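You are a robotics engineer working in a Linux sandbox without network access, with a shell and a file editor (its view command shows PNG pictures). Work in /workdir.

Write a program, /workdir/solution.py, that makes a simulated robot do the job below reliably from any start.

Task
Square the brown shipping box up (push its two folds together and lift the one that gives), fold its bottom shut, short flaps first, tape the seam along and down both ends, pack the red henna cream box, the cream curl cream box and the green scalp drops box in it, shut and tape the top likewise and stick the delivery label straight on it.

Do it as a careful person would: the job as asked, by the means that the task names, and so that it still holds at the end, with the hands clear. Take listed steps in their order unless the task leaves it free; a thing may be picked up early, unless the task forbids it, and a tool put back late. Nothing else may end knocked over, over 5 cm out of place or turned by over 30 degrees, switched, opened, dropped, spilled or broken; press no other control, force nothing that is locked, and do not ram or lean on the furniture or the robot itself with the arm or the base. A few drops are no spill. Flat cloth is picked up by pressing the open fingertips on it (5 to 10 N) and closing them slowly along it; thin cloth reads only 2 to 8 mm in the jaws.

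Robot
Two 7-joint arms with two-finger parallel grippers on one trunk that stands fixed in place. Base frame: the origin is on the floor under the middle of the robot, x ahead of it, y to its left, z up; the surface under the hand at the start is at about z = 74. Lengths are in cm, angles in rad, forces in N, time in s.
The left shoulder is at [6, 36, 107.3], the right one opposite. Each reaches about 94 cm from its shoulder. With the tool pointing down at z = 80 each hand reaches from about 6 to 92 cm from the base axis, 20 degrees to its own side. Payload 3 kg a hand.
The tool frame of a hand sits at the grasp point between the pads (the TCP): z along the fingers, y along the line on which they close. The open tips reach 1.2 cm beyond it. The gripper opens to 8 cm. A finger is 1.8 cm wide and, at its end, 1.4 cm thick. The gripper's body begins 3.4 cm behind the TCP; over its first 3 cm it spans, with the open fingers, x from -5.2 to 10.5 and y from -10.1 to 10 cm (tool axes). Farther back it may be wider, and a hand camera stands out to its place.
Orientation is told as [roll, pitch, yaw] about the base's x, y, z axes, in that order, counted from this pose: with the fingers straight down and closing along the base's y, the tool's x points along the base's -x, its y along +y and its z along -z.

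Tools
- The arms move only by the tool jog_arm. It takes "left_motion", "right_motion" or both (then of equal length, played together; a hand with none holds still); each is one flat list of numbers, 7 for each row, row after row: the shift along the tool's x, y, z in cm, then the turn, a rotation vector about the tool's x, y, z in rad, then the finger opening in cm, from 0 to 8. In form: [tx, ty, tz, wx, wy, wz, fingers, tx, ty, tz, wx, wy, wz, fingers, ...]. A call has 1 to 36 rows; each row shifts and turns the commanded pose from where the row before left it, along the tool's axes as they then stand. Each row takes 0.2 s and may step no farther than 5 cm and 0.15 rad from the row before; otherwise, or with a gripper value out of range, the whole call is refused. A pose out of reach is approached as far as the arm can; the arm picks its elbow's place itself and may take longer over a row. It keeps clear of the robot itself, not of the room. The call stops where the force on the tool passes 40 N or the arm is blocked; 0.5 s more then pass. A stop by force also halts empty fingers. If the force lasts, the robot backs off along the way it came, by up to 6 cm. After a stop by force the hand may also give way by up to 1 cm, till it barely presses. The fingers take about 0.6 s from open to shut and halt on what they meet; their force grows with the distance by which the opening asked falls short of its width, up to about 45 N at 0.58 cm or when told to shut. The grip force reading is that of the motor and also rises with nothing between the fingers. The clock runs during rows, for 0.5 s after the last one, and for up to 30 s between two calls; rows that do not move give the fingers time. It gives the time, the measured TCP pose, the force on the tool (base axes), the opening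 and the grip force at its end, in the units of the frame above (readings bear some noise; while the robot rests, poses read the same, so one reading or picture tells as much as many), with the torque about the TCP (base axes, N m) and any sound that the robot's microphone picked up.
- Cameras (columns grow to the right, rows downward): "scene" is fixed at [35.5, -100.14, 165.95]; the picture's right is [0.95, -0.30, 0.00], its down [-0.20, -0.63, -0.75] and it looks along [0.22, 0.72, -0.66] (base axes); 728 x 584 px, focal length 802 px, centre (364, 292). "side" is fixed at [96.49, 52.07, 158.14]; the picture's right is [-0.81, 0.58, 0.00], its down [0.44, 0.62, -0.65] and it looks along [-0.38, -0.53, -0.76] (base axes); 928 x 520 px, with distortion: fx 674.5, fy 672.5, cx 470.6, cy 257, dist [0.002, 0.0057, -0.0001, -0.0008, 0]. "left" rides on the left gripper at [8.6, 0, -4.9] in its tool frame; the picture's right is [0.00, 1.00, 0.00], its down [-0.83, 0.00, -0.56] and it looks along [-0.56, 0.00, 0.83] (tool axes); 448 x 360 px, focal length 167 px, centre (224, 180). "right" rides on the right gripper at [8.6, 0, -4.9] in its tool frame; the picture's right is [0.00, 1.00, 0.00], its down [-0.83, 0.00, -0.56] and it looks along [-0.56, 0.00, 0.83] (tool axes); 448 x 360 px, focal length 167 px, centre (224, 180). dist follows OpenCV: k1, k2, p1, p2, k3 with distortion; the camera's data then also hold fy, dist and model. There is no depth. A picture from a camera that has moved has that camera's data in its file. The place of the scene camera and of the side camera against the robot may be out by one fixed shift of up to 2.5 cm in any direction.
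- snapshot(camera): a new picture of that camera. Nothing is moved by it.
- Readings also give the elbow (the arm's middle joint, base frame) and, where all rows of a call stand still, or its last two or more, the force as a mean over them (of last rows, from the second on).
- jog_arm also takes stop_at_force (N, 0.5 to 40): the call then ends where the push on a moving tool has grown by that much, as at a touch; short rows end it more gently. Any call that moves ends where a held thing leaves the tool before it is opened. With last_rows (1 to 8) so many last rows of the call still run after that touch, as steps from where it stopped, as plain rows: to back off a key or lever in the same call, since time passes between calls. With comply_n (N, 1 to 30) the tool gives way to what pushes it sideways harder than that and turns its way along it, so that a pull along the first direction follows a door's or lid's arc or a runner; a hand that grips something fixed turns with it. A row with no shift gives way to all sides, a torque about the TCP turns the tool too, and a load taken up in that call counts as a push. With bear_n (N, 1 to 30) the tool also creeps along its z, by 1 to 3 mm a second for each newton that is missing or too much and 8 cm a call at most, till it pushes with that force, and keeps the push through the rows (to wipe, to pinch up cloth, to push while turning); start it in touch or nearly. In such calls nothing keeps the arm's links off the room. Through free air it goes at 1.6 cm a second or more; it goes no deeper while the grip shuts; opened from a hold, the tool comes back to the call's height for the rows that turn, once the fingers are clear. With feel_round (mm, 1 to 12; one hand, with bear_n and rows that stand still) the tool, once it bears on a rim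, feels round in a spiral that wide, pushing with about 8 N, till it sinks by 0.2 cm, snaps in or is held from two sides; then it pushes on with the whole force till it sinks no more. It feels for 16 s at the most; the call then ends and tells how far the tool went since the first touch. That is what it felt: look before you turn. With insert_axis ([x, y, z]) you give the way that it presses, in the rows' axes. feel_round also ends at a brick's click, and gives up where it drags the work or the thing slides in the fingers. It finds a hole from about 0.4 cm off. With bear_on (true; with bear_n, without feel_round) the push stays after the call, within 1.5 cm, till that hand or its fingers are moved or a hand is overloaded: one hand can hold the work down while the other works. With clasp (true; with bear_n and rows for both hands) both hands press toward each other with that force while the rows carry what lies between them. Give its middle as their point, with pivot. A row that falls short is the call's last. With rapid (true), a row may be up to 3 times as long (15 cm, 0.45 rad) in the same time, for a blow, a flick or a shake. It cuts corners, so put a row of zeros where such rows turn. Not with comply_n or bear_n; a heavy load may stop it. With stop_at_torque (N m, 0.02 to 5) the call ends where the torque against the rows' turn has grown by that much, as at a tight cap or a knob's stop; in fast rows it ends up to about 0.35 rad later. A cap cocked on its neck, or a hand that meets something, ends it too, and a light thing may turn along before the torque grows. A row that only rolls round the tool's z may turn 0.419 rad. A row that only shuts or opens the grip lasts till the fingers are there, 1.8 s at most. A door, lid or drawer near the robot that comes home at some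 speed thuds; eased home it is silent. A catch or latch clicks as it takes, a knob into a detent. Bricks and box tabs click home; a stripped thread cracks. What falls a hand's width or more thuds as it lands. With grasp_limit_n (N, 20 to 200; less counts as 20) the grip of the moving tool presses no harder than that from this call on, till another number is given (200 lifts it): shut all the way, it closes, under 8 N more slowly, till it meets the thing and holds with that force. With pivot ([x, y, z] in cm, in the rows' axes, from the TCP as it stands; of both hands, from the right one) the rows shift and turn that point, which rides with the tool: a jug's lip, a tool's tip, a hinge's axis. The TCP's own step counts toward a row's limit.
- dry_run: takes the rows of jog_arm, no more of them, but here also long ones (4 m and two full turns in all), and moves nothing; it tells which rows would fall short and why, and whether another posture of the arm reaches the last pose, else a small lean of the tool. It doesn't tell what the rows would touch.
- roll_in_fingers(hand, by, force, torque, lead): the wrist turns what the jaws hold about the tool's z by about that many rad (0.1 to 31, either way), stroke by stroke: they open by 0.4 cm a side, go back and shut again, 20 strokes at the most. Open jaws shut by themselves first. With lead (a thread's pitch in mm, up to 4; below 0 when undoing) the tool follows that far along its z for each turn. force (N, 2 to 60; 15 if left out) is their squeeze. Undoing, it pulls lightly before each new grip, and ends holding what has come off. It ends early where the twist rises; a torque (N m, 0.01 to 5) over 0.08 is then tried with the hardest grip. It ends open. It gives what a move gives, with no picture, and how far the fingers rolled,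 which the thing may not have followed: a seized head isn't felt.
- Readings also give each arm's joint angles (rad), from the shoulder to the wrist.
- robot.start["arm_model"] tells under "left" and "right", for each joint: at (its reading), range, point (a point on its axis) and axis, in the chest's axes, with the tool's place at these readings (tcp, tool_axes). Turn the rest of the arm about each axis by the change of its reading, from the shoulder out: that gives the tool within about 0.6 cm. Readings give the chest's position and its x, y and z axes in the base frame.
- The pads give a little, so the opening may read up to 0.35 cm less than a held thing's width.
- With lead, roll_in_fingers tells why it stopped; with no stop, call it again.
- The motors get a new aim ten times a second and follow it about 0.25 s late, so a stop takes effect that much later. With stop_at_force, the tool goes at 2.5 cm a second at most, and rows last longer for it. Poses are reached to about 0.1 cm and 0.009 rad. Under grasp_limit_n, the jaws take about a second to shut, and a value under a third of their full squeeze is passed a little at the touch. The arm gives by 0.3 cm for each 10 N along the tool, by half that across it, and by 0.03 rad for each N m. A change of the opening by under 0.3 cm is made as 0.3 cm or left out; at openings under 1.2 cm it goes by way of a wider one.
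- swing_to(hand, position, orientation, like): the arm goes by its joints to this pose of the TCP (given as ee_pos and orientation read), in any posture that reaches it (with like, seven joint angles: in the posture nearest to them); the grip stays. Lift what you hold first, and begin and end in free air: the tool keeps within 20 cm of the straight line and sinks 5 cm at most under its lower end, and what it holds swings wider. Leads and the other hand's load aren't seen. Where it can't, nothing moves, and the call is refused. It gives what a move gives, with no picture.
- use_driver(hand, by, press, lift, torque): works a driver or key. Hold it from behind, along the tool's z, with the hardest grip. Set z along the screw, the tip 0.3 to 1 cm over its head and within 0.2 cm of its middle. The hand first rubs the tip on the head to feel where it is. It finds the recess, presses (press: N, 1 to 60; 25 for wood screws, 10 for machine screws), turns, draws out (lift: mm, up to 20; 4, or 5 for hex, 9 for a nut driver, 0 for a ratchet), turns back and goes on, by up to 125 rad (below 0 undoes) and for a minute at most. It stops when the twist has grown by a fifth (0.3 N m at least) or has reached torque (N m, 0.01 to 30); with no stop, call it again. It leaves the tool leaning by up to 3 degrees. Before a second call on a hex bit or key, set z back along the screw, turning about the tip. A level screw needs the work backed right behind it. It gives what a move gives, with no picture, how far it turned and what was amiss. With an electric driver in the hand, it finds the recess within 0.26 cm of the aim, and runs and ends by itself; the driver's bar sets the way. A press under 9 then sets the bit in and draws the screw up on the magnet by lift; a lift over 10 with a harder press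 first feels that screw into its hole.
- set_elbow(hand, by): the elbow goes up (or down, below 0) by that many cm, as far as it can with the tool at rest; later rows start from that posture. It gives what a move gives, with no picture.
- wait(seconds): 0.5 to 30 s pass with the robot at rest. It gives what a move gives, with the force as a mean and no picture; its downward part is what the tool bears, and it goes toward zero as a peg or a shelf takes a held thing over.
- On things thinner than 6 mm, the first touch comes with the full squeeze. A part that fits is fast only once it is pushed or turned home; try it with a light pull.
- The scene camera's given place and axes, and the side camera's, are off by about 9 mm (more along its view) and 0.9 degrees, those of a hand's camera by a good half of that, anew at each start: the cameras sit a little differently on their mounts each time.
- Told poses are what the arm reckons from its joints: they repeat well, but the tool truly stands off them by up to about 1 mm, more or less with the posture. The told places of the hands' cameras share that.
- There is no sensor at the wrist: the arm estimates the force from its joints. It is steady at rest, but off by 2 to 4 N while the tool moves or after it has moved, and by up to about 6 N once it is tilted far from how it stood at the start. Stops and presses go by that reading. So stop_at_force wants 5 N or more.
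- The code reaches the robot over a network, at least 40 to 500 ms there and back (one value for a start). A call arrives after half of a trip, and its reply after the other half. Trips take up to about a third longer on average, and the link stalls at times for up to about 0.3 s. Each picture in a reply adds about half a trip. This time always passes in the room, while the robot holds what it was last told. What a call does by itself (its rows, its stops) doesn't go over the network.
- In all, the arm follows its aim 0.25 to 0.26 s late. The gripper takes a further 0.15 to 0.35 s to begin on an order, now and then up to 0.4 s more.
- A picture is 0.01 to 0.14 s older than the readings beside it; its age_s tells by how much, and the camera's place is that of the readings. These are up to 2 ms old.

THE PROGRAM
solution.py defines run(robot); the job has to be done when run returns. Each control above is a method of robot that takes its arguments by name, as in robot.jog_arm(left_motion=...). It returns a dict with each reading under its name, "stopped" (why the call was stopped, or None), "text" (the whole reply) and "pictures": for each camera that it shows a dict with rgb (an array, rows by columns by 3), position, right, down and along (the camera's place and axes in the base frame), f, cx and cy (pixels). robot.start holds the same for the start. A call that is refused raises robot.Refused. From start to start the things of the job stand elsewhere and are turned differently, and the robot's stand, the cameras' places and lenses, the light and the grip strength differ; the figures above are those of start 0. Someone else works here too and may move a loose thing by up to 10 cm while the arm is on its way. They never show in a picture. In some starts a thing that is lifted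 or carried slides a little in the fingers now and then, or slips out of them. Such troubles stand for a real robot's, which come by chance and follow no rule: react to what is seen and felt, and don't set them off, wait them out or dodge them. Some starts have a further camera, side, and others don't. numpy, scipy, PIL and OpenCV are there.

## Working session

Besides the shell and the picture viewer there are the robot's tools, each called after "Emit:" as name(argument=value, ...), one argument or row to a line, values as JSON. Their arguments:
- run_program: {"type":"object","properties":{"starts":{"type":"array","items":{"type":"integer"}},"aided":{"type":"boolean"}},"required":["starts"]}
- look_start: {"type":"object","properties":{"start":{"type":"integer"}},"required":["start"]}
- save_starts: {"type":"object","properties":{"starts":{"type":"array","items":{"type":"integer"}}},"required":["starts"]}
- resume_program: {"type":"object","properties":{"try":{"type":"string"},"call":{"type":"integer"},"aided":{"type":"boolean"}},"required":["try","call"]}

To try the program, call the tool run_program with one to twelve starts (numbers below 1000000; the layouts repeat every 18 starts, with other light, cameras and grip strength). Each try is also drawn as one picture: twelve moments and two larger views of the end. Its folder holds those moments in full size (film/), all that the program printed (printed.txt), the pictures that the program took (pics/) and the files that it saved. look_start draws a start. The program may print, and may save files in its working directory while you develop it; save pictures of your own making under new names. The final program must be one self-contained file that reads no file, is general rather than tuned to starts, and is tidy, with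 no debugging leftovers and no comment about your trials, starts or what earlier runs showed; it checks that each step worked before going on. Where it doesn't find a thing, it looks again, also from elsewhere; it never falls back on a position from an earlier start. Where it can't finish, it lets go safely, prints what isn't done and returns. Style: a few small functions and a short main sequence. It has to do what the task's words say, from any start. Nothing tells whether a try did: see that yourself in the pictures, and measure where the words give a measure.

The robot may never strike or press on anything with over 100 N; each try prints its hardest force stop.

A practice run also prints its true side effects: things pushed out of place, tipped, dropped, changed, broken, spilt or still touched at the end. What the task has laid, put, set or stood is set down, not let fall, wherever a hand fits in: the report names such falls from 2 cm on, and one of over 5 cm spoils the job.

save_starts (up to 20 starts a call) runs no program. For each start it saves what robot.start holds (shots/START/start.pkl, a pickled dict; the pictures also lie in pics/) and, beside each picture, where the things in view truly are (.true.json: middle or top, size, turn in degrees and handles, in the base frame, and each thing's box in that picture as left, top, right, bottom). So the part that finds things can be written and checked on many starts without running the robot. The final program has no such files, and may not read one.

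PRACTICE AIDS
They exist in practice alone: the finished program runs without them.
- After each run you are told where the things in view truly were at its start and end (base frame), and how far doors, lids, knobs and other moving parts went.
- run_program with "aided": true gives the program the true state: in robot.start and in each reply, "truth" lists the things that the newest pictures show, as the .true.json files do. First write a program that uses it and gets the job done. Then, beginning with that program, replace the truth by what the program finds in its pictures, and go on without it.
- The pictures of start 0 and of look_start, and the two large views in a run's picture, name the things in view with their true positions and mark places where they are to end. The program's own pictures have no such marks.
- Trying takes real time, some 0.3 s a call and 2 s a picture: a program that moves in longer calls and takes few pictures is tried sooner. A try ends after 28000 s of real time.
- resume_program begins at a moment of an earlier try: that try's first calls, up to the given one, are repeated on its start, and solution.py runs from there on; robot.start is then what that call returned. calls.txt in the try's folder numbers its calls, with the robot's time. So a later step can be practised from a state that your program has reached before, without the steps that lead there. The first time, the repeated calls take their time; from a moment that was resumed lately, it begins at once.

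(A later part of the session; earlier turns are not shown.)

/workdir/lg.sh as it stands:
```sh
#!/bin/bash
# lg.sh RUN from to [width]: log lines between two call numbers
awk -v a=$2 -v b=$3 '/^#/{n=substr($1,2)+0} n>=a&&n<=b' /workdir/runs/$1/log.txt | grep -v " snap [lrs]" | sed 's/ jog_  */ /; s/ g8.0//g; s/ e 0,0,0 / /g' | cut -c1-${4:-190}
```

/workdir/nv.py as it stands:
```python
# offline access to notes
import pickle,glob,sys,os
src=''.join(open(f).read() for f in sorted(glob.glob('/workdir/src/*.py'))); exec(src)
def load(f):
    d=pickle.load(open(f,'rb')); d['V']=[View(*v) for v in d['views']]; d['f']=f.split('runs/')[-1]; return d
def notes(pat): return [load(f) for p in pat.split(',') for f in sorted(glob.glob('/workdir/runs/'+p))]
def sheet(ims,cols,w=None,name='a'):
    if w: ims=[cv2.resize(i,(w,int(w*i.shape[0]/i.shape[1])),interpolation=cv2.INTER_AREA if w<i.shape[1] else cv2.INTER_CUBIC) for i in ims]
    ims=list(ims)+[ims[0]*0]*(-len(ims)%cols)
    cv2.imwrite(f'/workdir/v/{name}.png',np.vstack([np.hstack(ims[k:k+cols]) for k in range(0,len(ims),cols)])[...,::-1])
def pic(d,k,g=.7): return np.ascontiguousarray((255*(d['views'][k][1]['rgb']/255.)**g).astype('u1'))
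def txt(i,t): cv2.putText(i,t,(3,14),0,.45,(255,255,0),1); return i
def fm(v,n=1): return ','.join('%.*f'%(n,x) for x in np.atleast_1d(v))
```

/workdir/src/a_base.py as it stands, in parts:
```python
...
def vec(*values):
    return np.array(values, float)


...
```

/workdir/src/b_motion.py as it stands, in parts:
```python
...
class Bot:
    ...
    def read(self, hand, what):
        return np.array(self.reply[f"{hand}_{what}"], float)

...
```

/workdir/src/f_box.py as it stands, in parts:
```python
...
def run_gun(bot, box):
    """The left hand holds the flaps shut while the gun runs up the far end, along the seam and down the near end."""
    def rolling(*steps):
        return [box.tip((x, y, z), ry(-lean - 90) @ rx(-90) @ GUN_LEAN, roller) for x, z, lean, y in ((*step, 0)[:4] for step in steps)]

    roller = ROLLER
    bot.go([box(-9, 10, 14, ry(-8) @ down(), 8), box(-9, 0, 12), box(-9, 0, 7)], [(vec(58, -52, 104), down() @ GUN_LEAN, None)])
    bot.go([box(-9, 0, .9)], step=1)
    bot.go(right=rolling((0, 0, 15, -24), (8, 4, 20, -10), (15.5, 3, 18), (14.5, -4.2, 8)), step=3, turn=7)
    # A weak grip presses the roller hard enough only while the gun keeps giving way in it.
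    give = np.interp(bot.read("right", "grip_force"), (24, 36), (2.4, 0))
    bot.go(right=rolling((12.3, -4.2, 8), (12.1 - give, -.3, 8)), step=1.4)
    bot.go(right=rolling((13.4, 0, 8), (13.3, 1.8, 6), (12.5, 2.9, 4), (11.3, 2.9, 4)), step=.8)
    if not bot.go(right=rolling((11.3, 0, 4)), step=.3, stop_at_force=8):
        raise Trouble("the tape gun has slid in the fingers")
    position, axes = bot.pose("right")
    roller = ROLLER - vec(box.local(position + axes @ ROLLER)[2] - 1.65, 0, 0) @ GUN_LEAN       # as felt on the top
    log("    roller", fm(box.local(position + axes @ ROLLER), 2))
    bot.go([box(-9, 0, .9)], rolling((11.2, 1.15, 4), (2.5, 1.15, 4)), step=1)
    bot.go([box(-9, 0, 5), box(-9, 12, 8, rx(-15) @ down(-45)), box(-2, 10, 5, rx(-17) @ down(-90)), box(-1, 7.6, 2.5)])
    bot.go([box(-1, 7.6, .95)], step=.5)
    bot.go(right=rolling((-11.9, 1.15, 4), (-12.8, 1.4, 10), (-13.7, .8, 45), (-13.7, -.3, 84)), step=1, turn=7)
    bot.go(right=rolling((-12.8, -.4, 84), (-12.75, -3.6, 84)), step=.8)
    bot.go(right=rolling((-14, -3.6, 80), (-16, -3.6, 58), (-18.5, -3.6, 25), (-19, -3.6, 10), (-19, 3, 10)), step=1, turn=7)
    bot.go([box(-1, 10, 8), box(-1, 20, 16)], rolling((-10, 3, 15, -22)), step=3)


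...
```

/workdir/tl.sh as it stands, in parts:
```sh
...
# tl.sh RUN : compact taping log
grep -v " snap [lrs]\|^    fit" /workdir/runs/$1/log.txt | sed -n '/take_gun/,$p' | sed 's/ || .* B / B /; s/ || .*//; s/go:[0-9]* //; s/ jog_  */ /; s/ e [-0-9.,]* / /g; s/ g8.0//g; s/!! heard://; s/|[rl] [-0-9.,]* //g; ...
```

```bash
cd /workdir; ./lg.sh 072_start42 213 229 210 | sed 's/||.*//' | grep -v "^    fit"; ./lg.sh 072_start42 70 94 200 | grep -v "^    fit\|let_go\|watch"
```

```text
#213 tape:1072 swin  |l 48.0,25.1,108.0 e  F 0,-1,2 
#214 tape:1072 swin  |r 48.0,-48.0,108.0 e  F 2,3,0
#215 close_in:717 |r 48.0,-48.0,108.0 F 2,3,0
#216 close_in:720 |r 76.5,-31.4,99.1 e 0,0,0.2 F 1,1,-1 g6.0
#218 close_in:720 |r 76.7,-31.3,90.1 e 0.1,0,0.2 F 1,1,-1 g6.0
#220 take_gun:1021 |r 76.8,-31.1,80.5 e 0.1,0,0.1 F 5,0,-1 g4.5
#222 take_gun:1023 |r 76.8,-31.1,77.1 e 0.1,0.1,0.2 F 2,-1,1 g4.5
#223 take_gun:1025 |r 76.8,-31.1,77.1 e 0.1,0.1,0.2 F 1,1,0 g2.2/32
#224 take_gun:1029 |r 76.8,-31.1,88.1 e 0.1,0,0.1 F 2,1,-6 g2.2/32 T-0.19 H -4.28,1.81,0.13 t0
#226 run_gun:1047 |l 46.4,13.5,107.6 e -1.4,33.4,7.9 F 1,0,0 q0.3,-0.3,0.2,2.4,0,1.0,0.7 E5,35,140 |r 71.6,-36.8,92.4 e 13.6,15.2,-11.6 F 3,0,-6 g2.2/32 q-0.9,1.4,1.6,1.6,-1.6,1.9,-3.6 E32,-55,112 T-0.12 !! rig
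XX go:167 <- run_gun:1047 <- tape:1074 Trouble('a pose is out of reach')
#228 let_go:1213 |l 46.4,13.6,107.7 e 0,0.1,-0.9 F 0,0,-1 q0.3,-0.3,0.2,2.4,0,1.0,0.7 E5,35,140 |r 71.7,-36.8,93.3 e 0,0,-11.4 F 1,0,-7 g2.2/32 q-0.9,1.4,1.6,1.6,-1.5,1.9,-3.6 E32,-54,113 T-0.03 !! right hand o
#229 let_go:1213 |l 46.4,13.6,107.8 e 0,0,-0.8 F 0,0,0 q0.3,-0.3,0.2,2.4,0,1.0,0.7 E5,35,140 |r 71.6,-36.8,94.2 e 0,0,-10.5 F 1,0,-7 g2.2/32 q-0.9,1.4,1.6,1.5,-1.5,1.9,-3.6 E32,-54,113 T-0.06 !! right hand out 
#70 square_up:849 |l 60.8,-1.6,75.5 e 0.4,1.1,0 F 2,26,6 g5.1 |r 55.8,-44.0,75.6 e -0.2,-1.2,0.1 F -2,-26,-2 g5.0 || W=2 B 59.3,-14.3,74.2 y-96 t0
#71 square_up:850 |l 61.0,2.9,75.7 e 0.1,0,0.2 F 1,5,3 g5.1 |r 57.7,-27.9,91.0 e 0,-0.1,0.1 F 2,-3,1 g5.0 || W=89 B 59.2,-14.4,74.2 y-96 t0
#72 square_up:850 |l 61.0,3.1,75.6 e 0.1,0,0.1 F 0,4,1 g5.1 |r 57.7,-27.3,91.0 e 0,-0.2,0.1 F 2,-6,0 g5.0 || W=91 B 59.1,-14.4,74.2 y-96 t0
#73 square_up:852 |r 57.8,-26.8,88.3 e 0,-0.3,0.1 F -1,-8,0 g5.0 || W=96 B 59.1,-14.8,74.2 y-96 t0
#74 square_up:853 |r 57.8,-26.7,87.8 e 0,-0.2,-0.4 F -4,-9,14 g5.0 || W=96 B 59.1,-14.9,74.2 y-96 t0
#75 square_up:854 |l 49.6,11.6,80.1 e 0,0.1,0.1 F -2,7,4 g0.0/9 || W=42 lb=4 B 60.4,-1.9,75.0 y-96 t4
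#76 square_up:855 |l 46.7,7.3,79.8 e -0.4,5.0,-1.2 F 0,-1,1 g0.0 !! stopped in row 13 (left hand): F passed its limit at 48 N (the readings are from after the stop) || W=26 B 59.9,-0.5,74.2 y-93 t0
XX go:163 <- square_up:855 Trouble('stopped in row 13 (left hand): the force on the tool passed its limit at 48 N (the readings are from after the stop); the commanded pose is now the measured one')
    box None 59.6,-8.0,-92.5,63.1,26.0,2.4,3.6,-1.1 q0.79 err 0.1,0.2,0.5,-1.2
#86 square_up:844 |l 60.7,15.4,97.5 e 0.1,0,0 F -2,-1,1 g5.0 |r 58.5,-31.3,104.7 e -0.1,0,0.1 F 0,0,-2 g5.0
#87 square_up:846 |l 60.6,13.7,75.5 F -1,-1,0 g5.0 |r 58.7,-29.5,82.6 F 1,0,-1 g5.0
#88 square_up:849 |l 60.6,12.7,75.5 e 0.1,0.4,0 F -0,11,2 g5.0 |r 58.8,-28.5,82.8 e 0,-0.4,0.2 F 0,-10,2 g5.0 || W=27
#89 square_up:850 |l 60.8,17.3,75.6 e 0.1,0.1,0.1 F -1,4,4 g5.0 |r 59.4,-13.2,90.9 e 0,-0.1,0 F 2,-6,-1 g5.0 !! the left forearm leant on something, up to 6 N || W=91 bb=5
#90 square_up:852 |r 59.5,-12.8,88.2 e 0.1,-0.3,0 F 1,-8,0 g5.0 || W=94 bb=5
#91 square_up:853 |r 59.6,-12.7,88.1 e 0.2,-0.2,-0.1 F -2,-8,13 g5.0
#92 square_up:854 |l 60.8,18.2,75.7 e 11.9,-6.6,-4.3 F 0,0,1 g5.0 !! stopped in row 2 (right hand): F passed its limit at 40 N (the readings are from after the stop) || W=95 bb=3
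XX go:163 <- square_up:854 Trouble('stopped in row 2 (right hand): the force on the tool passed its limit at 40 N (the readings are from after the stop); the commanded pose is now the measured one')
```

```bash
cd /workdir; ./lg.sh 072_start38 338 352 220 | sed 's/||.*//' | grep -v "watch"; ./lg.sh 072_start44 420 428 230 | sed 's/||.*//'| grep -v "watch"; ./lg.sh 072_start44 101 115 200 | grep -v "watch"
```

```text
#338 check_tape:1096 |l 43.0,1.3,100.1 e -0.1,-0.1,-0.1 F 0,-1,-2 |r 73.7,-12.5,98.2 e 0,-0.1,-0.1 F 0,-1,-1
#340 check_tape:1098 |r 74.0,-29.4,100.1 e -0.2,-0.1,-0.2 F 0,1,0
== 12 the label call 340 t 793
    box 84.25 54.6,-15.1,29.4,-0.7,89.9,89.8,86.8,89.8 q0.91 err 0,0.2,0.4,0.7
#345 take_label:1156 swin  |l 48.0,25.1,108.0 e  F 0,0,0
#346 take_label:1156 swin  |r 48.0,-48.0,108.0 e  F 1,0,-2 
#347 take_label:1157 |l 65.4,7.1,99.5 e 0.1,-0.1,-0.1 F -3,0,-1 g4.0 
#348 take_label:1159 |l 72.7,8.8,91.1 e 0,-0.1,-0.1 F -2,0,-4 g4.0 
    fit label 80.3,10.5,13.0 q1.00 err 0.12,-0.05,0.02 t0.0
#350 take_label:1162 |l 75.5,9.4,82.4 e 0,0,-0.2 F -2,0,-4 g4.0
#351 take_label:1163 |l 75.7,9.4,83.7 e 0.2,-0.1,0.5 F -2,-0,-3 g0.0/36 !! stopped in row 4 (left hand): F passed its limit at 45 N (the readings are from after the stop)
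XX go:163 <- take_label:1163 <- stick_label:1187 Trouble('stopped in row 4 (left hand): the force on the tool passed its limit at 45 N (the readings are from after the stop); the commanded pose is now the measured one')
    box 84.25 51.1,-17.2,-19.7,-1.5,90.0,91.2,90.0,89.8 q0.90 err 0,-0.1,0.3,-0.4
#423 take_label:1156 swin  |l 48.0,25.0,108.0 e  F 0,-2,2
#424 take_label:1156 swin  |r 47.9,-48.0,108.0 e  F 0,-1,-1
#425 take_label:1157 |r 75.1,-7.7,99.4 e 0.2,-0.2,-0.2 F 0,0,-1 g4.0
#426 take_label:1159 |r 82.0,-4.7,91.2 e 0.2,-0.1,-0.1 F 1,1,0 g4.0 
    fit label 89.1,-1.5,24.1 q1.00 err 0.12,-0.07,0.14 t0.0
#428 take_label:1162 |r 82.3,-4.7,83.6 e -2.3,-1.3,1.1 F 2,1,-1 g4.0 !! the right forearm leant on something, up to 21 N stopped in row 7 (right hand): the arm was blocked (forearm on something outside)
XX go:163 <- take_label:1162 <- stick_label:1187 Trouble('stopped in row 7 (right hand): the arm was blocked (forearm on something outside); the commanded pose is now the measured one')
    fit flat 57.9,-23.1,-100.2 q0.64 err 0.08,0.51,-0.08 t0.1
#102 square_up:846 |l 61.9,-1.0,75.6 e 0,0,0.1 F -1,-1,1 g5.0 |r 53.9,-45.4,75.6 e 0,-0.1,0.1 F -0,-1,-1 g5.0
#103 square_up:849 |l 61.9,-2.1,75.6 e 0.4,1.2,0.1 F 0,24,5 g5.0 |r 54.1,-44.1,75.7 e -0.2,-1.1,0.2 F -5,-25,-1 g5.0 || W=2 B 59.6,-14.7,74.2 y-101 t0
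#104 square_up:850 |l 62.5,2.4,75.7 e 0.1,0.1,0.2 F 0,2,1 g5.0 |r 56.9,-28.2,91.0 e -0.1,-0.1,0.1 F -1,-2,1 g5.0 || W=88 B 59.4,-14.6,74.2 y-100 t0
#105 square_up:850 |l 62.5,2.6,75.6 e 0,0.1,0.1 F 0,2,1 g5.0 |r 57.0,-27.5,91.0 e -0.1,-0.1,0.1 F 0,-3,0 g5.0 || W=90 B 59.3,-14.7,74.4 y-100 t1
#106 square_up:852 |r 57.2,-27.0,88.3 e -0.1,-0.3,0.1 F -2,-8,1 g5.0 || W=95 B 59.3,-15.0,74.2 y-100 t0
#107 square_up:853 |r 57.2,-26.9,87.8 e 0,-0.2,-0.4 F -4,-8,12 g5.0 || W=96 B 59.3,-15.1,74.2 y-100 t0
#108 square_up:854 |l 51.7,11.7,80.1 e 0,0.1,0.1 F -1,-1,0 g0.0/22 || W=41 lb=2 B 61.6,-1.1,74.2 y-100 t0
#109 square_up:855 |l 48.6,2.6,81.1 e 0,0,0.1 F -1,-1,1 g0.0/22 || W=24 B 61.1,-0.4,74.2 y-96 t0
#110 square_up:856 |l 51.8,12.2,80.0 F -2,-1,1 g0.0/22
#111 square_up:857 |l 52.1,12.5,101.0 F -1,-1,1 g0.0/21 |r 56.2,-32.8,98.5 e 0.1,0.1,-2.5 F 0,0,0 g5.0
    box None 60.2,-8.1,-96.3,64.8,26.0,1.0,4.0,1.1 q0.83 err -0.1,0.1,-0.3,-1.5
XX square_up:861 Trouble('the box did not stay open')
```

```bash
cd /workdir; for r in 072_start31 072_start32 072_start39 072_start38 072_start44 072_start42 063_start1 063_start12 063_start16 063_start3 063_start6 063_start8; do echo $r $(grep "square_up" runs/$r/log.txt | grep -v "XX\|watch" | grep -B3 -A2 -m1 "|l [^|]*g0.0" | head -5 | sed 's/^#[0-9]* square_up:[0-9]* jog_//; s/ g[0-9./]*//g; s/ B [-0-9.]*,/ y/; s/,74.[0-9] y.* t/ t/; s/|[lr] [-0-9.]*,[-0-9.]*,/z/g; s/||//; s/ e [-0-9.,]*//g' | tr '\n' ';'); done
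```

```text
072_start31 z75.5 F 1,3,0 z91.0 F 0,-4,0 W=86 y-12.7,75.5 y-79 t6; z88.3 F 2,-8,1 W=97 y-13.1 t0; z87.8 F 0,-9,13 W=98 y-13.1 t0; z80.0 F 0,0,0 W=96 y-12.1 t0; z80.9 F -18,22,-0 W=98 bb=-6 lb=50 y-12.0,75.4 y-80 t6;
072_start32 z75.6 F 0,2,1 z91.0 F 2,-4,-1 W=89 y-16.8 t2; z88.3 F 3,-9,-0 W=96 y-17.3 t0; z87.8 F 0,-8,13 W=97 y-17.3 t0; z80.0 F 0,1,1 W=91 y-15.0 t0; z80.9 F -16,21,-1 W=93 bb=-4 lb=57 y-14.9,75.4 y-80 t6;
072_start39 z75.6 F 1,7,6 z91.3 F 0,-5,7 W=89 y-16.3 t0; z88.3 F -1,-9,2 W=94 y-16.9 t0; z88.1 F -3,-7,13 W=95 y-16.9 t0; z80.0 F 0,0,1 W=96 y-16.8 t0; z80.8 F -11,21,1 W=97 bb=-6 lb=48 y-16.9,75.3 y-95 t5;
072_start38 z75.6 F 0,4,2 z91.0 F -1,-6,1 W=90 y-4.7 t1; z88.2 F -1,-9,3 W=95 y-5.1 t0; z87.9 F -3,-8,13 W=96 y-5.1 t0; z80.2 F 0,1,-1 W=96 y-4.4 t0; z80.8 F -9,26,-4 W=98 bb=-6 lb=49 y-4.7,75.3 y-101 t5;
072_start44 z75.6 F 0,2,1 z91.0 F 0,-3,0 W=90 y-14.7 t1; z88.3 F -2,-8,1 W=95 y-15.0 t0; z87.8 F -4,-8,12 W=96 y-15.1 t0; z80.1 F -1,-1,0 W=41 lb=2 y-1.1 t0; z81.1 F -1,-1,1 W=24 y-0.4 t0;
072_start42 z75.6 F 0,4,1 z91.0 F 2,-6,0 W=91 y-14.4 t0; z88.3 F -1,-8,0 W=96 y-14.8 t0; z87.8 F -4,-9,14 W=96 y-14.9 t0; z80.1 F -2,7,4 W=42 lb=4 y-1.9,75.0 y-96 t4; z79.8 F 0,-1,1 !! stopped in row 13 (left hand): F passed its limit at 48 N (the readings are from after the stop) W=26 y-0.5 t0;
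063_start1 z75.6 F 0,3,2 z90.9 F 0,-3,2 W=91 y-14.6 t0; z88.2 F 0,-7,2 W=94 y-14.8 t0; z88.1 F -1,-6,13; z80.1 F 1,0,-1 W=95 y-14.6 t0; z80.7 F -12,25,-1 W=97 bb=-5 lb=49 y-14.8,75.2 y-95 t5;
063_start12 z75.7 F 1,3,1 z90.9 F -1,-3,1 W=91 y-14.3 t0; z88.2 F -1,-7,1 W=95 y-14.6 t0; z87.8 F -3,-5,10 W=96 y-14.7 t0; z80.0 F 0,1,-1 W=96 y-14.2 t0; z80.8 F -12,26,-2 W=97 bb=-6 lb=49 y-14.2,75.3 y-95 t5;
063_start16 z75.7 F 1,3,1 z91.0 F 0,-3,-1 W=90 y-14.6 t2; z88.3 F -4,-8,1 W=94 y-14.6 t0; z88.1 F -4,-8,14; z80.1 F 0,1,-1 W=95 y-14.5 t0; z80.8 F -10,23,-2 W=97 bb=-6 lb=50 y-14.6,75.3 y-94 t5;
063_start3 z75.6 F 0,4,-1 z91.0 F 0,-2,1 W=90 y-14.1 t1; z88.3 F 0,-6,3 W=95 y-14.5 t0; z87.9 F -3,-8,14 W=96 y-14.6 t0; z80.1 F -2,1,0 W=91 y-12.3 t0; z80.8 F -12,25,-3 W=92 bb=-4 lb=59 y-12.4,75.4 y-94 t6;
063_start6 z75.6 F 0,2,0 z91.0 F -3,-5,0 W=90 y-14.6 t1; z88.3 F -2,-5,2 W=96 y-15.1 t0; z87.8 F -6,-7,12 W=97 y-15.1 t0; z80.1 F 0,-1,-1 W=96 y-14.3 t0; z80.8 F -12,23,-2 W=97 bb=-6 lb=50 y-14.4,75.3 y-96 t5;
063_start8 z75.7 F 2,1,1 z91.0 F -1,-2,0 W=90 y-14.7 t1; z88.3 F -2,-7,1 W=95 y-15.0 t0; z87.8 F -4,-5,13 W=96 y-15.2 t0; z80.0 F -1,-2,0 W=94 y-14.0 t0; z80.8 F -11,26,-2 W=96 bb=-4 lb=53 y-14.1,75.4 y-100 t5;
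```

```bash
cd /workdir; for r in 072_start32 072_start39 063_start1 063_start12 059_start2; do grep "take_label\|stick_label\|fit label" runs/$r/log.txt | grep -v "snap\|swin" | grep -B2 -A1 -m1 "g0.0" | sed 's/||.*//; s/ jog_//; s/ q[-0-9.,]* E[-0-9,]*//' | cut -c1-150; done; grep -i "feeder" shots/2/pics/*scene.true.json | head -3; python3 - <<'E'
import json,glob
for t in json.load(open(glob.glob('/workdir/shots/2/pics/*scene.true.json')[0])):
    if 'label' in t['name']: print(t)
E
cat > t.py <<'E'
exec(open('nv.py').read())
fs=sorted(glob.glob('runs/072_start38/pics/*.png')); print([f[-14:] for f in fs[-24:-16]])
import json
f=[f for f in fs if 'scene' in f][1]; im=cv2.imread(f)[...,::-1]; c=json.load(open(f[:-3]+'json')); d=vec(77,10,82)-c['position']; u=c['cx']+c['f']*d@c['right']/(d@c['along']); v=c['cy']+c['f']*d@c['down']/(d@c['along'])
k=fs.index(f); a=cv2.imread(fs[k-1])[...,::-1]
sheet([cv2.resize(im[int(v)-48:int(v)+48,int(u)-60:int(u)+60],(500,400),interpolation=cv2.INTER_CUBIC),cv2.resize(a[60:260,100:350],(500,400),interpolation=cv2.INTER_CUBIC)],2)
E
python3 t.py
```

```text
#371 take_label:1162  |l 63.5,6.4,82.5 e 0,0,0 F -1,0,1 g4.1
#372 take_label:1163  |l 63.8,6.5,83.7 e 0.2,0,0.5 F 3,1,11 g0.1/32
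#373 take_label:1165  |l 59.9,5.7,97.2 e 0,0,0 F 0,0,2 g0.0/32 H -0.1,-0.8,5.3 t51
#381 stick_label:1190  |l 55.7,-21.1,93.3 e -0.1,-0.1,0 F 2,0,1 g3.5
    fit label 77.9,1.1,5.8 q1.00 err -0.04,-0.03,-0.17 t0.0
#397 take_label:1162  |l 72.9,0.5,82.6 e -0.1,-0.1,0 F -1,1,0 g4.0
#398 take_label:1163  |l 72.9,0.3,83.9 e -0.1,-0.2,0.7 F -2,0,11 g0.0/34
#399 take_label:1165  |l 69.1,0.1,97.3 e -0.2,-0.1,0 F 0,0,0 g0.0/34 H 0.2,-0.8,5.8 t52
    fit label 81.6,8.7,-28.5 q1.00 err 0.11,-0.09,0.50 t0.0
#520 take_label:1123  |l 77.3,11.2,82.5 e 0,0.1,0 F 1,1,-2 g4.0
#521 take_label:1124  |l 77.4,11.2,83.9 e 0.1,0.1,0.7 F 0,2,8 g0.0
#522 take_label:1126  |l 75.8,12.0,97.2 e 0,0.1,0 F 2,1,-3 g0.0 H -0.1,-0.8,5.7 t51
    fit label 79.1,12.3,-0.1 q1.00 err 0.02,-0.09,-0.06 t0.0
#413 take_label:1123  |l 74.1,12.4,82.4 e -0.1,0.1,-0.1 F 0,2,-2 g4.0 
#414 take_label:1124  |l 74.4,12.4,83.7 e 0.2,0.1,0.5 F 6,3,8 g0.0
#415 take_label:1126  |l 72.3,12.3,97.2 e -0.2,0,0 F 1,2,-4 g0.0 H -0.1,-0.9,5.4 t51 
    fit label 80.2,10.4,13.3 q1.00 err 0.05,-0.16,0.30 t0.0
#346 take_label:1085  |l 75.4,9.2,82.6 e 0,-0.1,0 F -1,-1,-1 g4.0
#347 take_label:1086  |l 75.4,9.1,84.0 e -0.1,-0.2,0.8 F -6,-2,15 g0.0
#348 take_label:1087  |l 73.7,8.8,97.2 e -0.1,-0.1,-0.1 F -2,-1,-1 g0.0
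['/386_right.png', 's/390_left.png', '/391_right.png', 's/397_left.png', '/400_scene.png', 's/407_left.png', '/408_right.png', 's/413_left.png']Traceback (most recent call last):
  File "<stdin>", line 3, in <module>
TypeError: string indices must be integers, not 'str'
```

View /workdir/v/a.png

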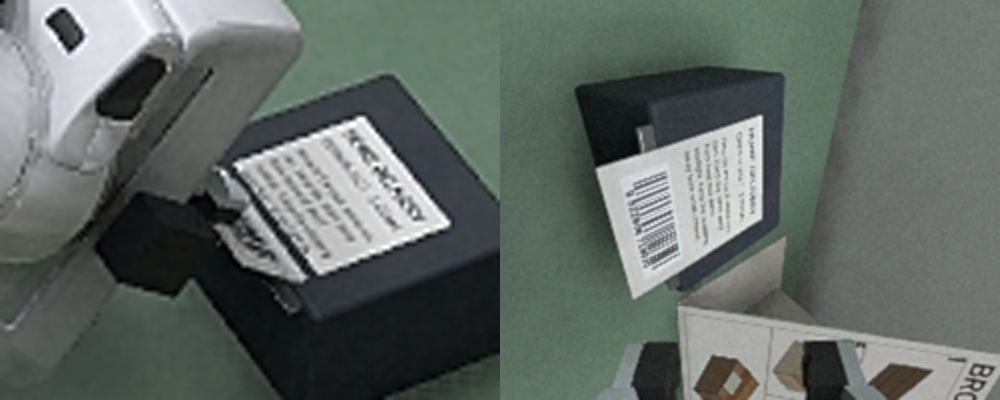

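```bash
cd /workdir; cat > t.py <<'E'
exec(open('nv.py').read())
import json
fs=sorted(glob.glob('runs/072_start44/pics/*scene.png')); f=fs[3]; im=cv2.imread(f)[...,::-1]; c=json.load(open(f[:-3]+'json')); d=vec(72,-10,86)-c['position']; u=c['cx']+c['f']*d@c['right']/(d@c['along']); v=c['cy']+c['f']*d@c['down']/(d@c['along'])
g=sorted(glob.glob('runs/072_start44/pics/*.png')); a=cv2.imread(g[g.index(f)-1])[...,::-1]
sheet([cv2.resize(im[max(0,int(v)-160):int(v)+160,int(u)-200:int(u)+200],(500,400),interpolation=cv2.INTER_CUBIC),cv2.resize(a,(500,400),interpolation=cv2.INTER_CUBIC)],2)
E
python3 t.py; cat kin.py | head -60
```

```text
from xlib import *
from util import load
M=load(0)['arm_model']
class Arm:
    def __init__(s,h):
        m=M[h]; s.h=h; s.q0=np.array(m['at']); s.rng=np.array(m['range']); s.P=np.array(m['point'])+A(0,0,107.3); s.W=np.array(m['axis']); s.W/=np.linalg.norm(s.W,axis=1)[:,None]
        s.p0=np.array(m['tcp'])+A(0,0,107.3); s.R0=Rot.from_matrix(np.array(m['tool_axes']).T).as_matrix()
    def fk(s,q):
        R=np.eye(3); t=np.zeros(3); P=[];W=[]
        for i in range(7):
            P.append(R@s.P[i]+t); W.append(R@s.W[i])
            w=W[-1]; a=q[i]-s.q0[i]; K=np.array([[0,-w[2],w[1]],[w[2],0,-w[0]],[-w[1],w[0],0]]); Q=np.eye(3)+np.sin(a)*K+(1-np.cos(a))*K@K
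            R=Q@R; t=Q@(t-P[-1])+P[-1]
        return R@s.p0+t,R@s.R0,np.array(P),np.array(W)
    def ik(s,p,R,q,it=80,pref=None):
        q=np.array(q,float)
        for k in range(it):
            x,X,P,W=s.fk(q); e=np.r_[(p-x)/50,Rot.from_matrix(R@X.T).as_rotvec()]
            J=np.vstack([np.cross(W,x-P).T/50,W.T]); Jp=J.T@np.linalg.inv(J@J.T+1e-3*np.eye(6))
            dq=Jp@e
            if pref is not None and k<it-10: dq+=(np.eye(7)-Jp@J)@(0.2*(pref-q))
            elif np.linalg.norm(e)<1e-4: break
            q=np.clip(q+dq*min(1,0.4/max(np.abs(dq).max(),1e-9)),s.rng[:,0],s.rng[:,1])
        x,X,P,W=s.fk(q); return q,np.linalg.norm(p-x)+50*Rot.from_matrix(R@X.T).magnitude()
    def margin(s,q): return np.minimum(q-s.rng[:,0],s.rng[:,1]-q).min()
    def solutions(s,p,R,n=30,seed=0):
        g=np.random.default_rng(seed); out=[]
        for i in range(n):
            q=np.array([0,0.3,0,2,0,0.9,-0.8])+g.uniform(-1,1,7)*A(1,.6,1,.6,2.5,1,2.5); q=np.clip(q,s.rng[:,0],s.rng[:,1])
            q,e=s.ik(p,R,q,60,pref=A(0,0.3,0,1.8,0,1.2,-0.8))
            if e<0.1 and not any(np.abs(q-o).max()<0.5 for o in out): out.append(q)
        return sorted(out,key=lambda q:-s.margin(q))
ARM={h:Arm(h) for h in ('left','right')}
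def frame(z,x):
    z=np.array(z,float); z/=np.linalg.norm(z); x=np.array(x,float); x=x-z*(x@z); x/=np.linalg.norm(x); return np.column_stack([x,np.cross(z,x),z])
def show(h,p,R,n=20):
    a=ARM[h]; S=a.solutions(np.array(p,float),R,n)
    print(h,fm(p),'z',fm(R[:,2]),'x',fm(R[:,0]))
    for q in S[:3]:
        P=a.fk(q)[2]; print('    q',fm(q,2),'m %.2f'%a.margin(q),'elbow',fm(P[3],0),'wrist',fm(P[5],0))
```

View /workdir/v/a.png

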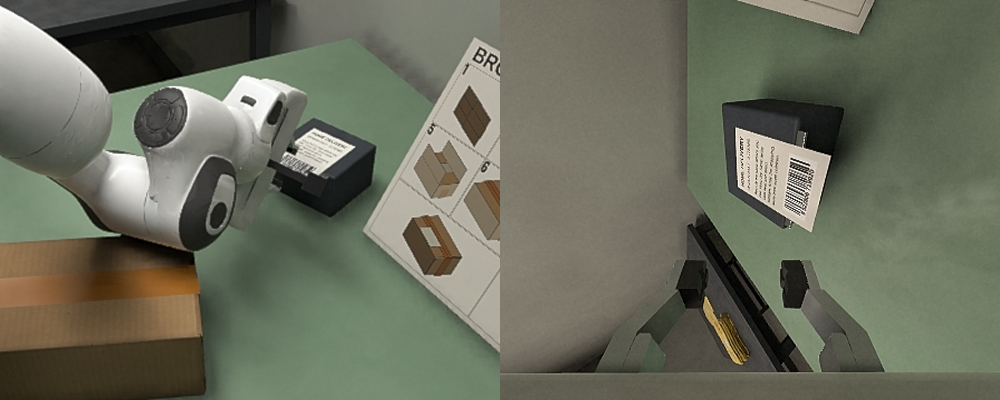

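```bash
cd /workdir; ./lg.sh 072_start38 352 416 170 | grep "label\|let_go" | sed 's/||.*//; s/ e [-0-9.,]* / /g' | grep -v "swin\|XX" | cut -c1-130 | tail -22; cat > t.py <<'E'
exec(open('nv.py').read())
fs=[f for f in sorted(glob.glob('runs/072_start38/pics/*_left.png')) if int(f.split('/')[-1][:3])>396]
print([f[-12:-9] for f in fs])
sheet([txt(cv2.imread(f)[...,::-1].copy(),f[-12:-9]) for f in fs if 1][-10:],5,300)
E
python3 t.py
```

```text
    fit label 85.6,-1.3,-62.3 q0.12 err 32.72,-17.20,5.73 t0.0
    fit label 80.0,2.6,-21.7 q0.12 err 27.09,-13.30,46.26 t0.0
    fit label 78.2,-2.6,59.4 q0.24 err 25.35,-18.54,-52.60 t0.0
#395 let_go:1220 |l 69.2,7.9,94.5 F -3,1,-2 g4.0 |r 48.0,-48.0,113.0 F -0,-1,-2 
#396 let_go:1222 |l 69.1,7.9,108.0 F -3,1,-2 |r 48.0,-48.0,113.0 F 0,-1,-1
#405 take_label:1157 |l 65.5,7.1,99.6 F -3,0,-2 g4.0 
#406 take_label:1159 |l 72.9,8.8,91.3 F -2,0,-2 g4.0 
    fit label 80.3,10.5,13.0 q0.00 err 27.42,-5.35,81.02 t0.0
    fit label 86.0,1.0,7.2 q0.67 err 33.13,-14.91,75.18 t0.0
#408 take_label:1159 |l 78.4,0,91.2 F -3,0,-2 g4.0
    fit label 86.4,2.0,13.3 q0.38 err 33.47,-13.89,81.26 t0.0
    fit label 90.8,-5.7,-43.2 q0.27 err 37.94,-21.55,24.78 t0.0
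    fit label 96.3,-9.6,-22.4 q0.22 err 43.38,-25.45,45.62 t0.0
    fit label 80.5,-1.5,-38.4 q0.16 err 27.59,-17.43,29.63 t0.0
#410 take_label:1159 |l 78.9,0.2,91.2 F -3,-1,-4 g4.0
    fit label 86.3,2.0,13.3 q0.39 err 33.36,-13.91,81.33 t0.0
    fit label 91.0,-5.5,-40.6 q0.41 err 38.13,-21.38,27.35 t0.0
    fit label 85.3,-5.1,-21.0 q0.43 err 32.35,-20.96,47.01 t0.0
    fit label 97.3,-9.6,-23.7 q0.20 err 44.35,-25.54,44.31 t0.0
#412 take_label:1162 |l 80.6,-3.4,82.5 F 1,0,-2 g4.0
#413 take_label:1163 |l 80.6,-3.4,83.1 F 2,0,-4 g0.0/28
#414 take_label:1165 |l 77.1,-2.0,97.2 F 1,2,-3 g0.0/28 H 8.1,-36.4,-7.1 t0
['397', '407', '413', '421', '427', '435', '441', '449', '455', '457', '459', '463']
```

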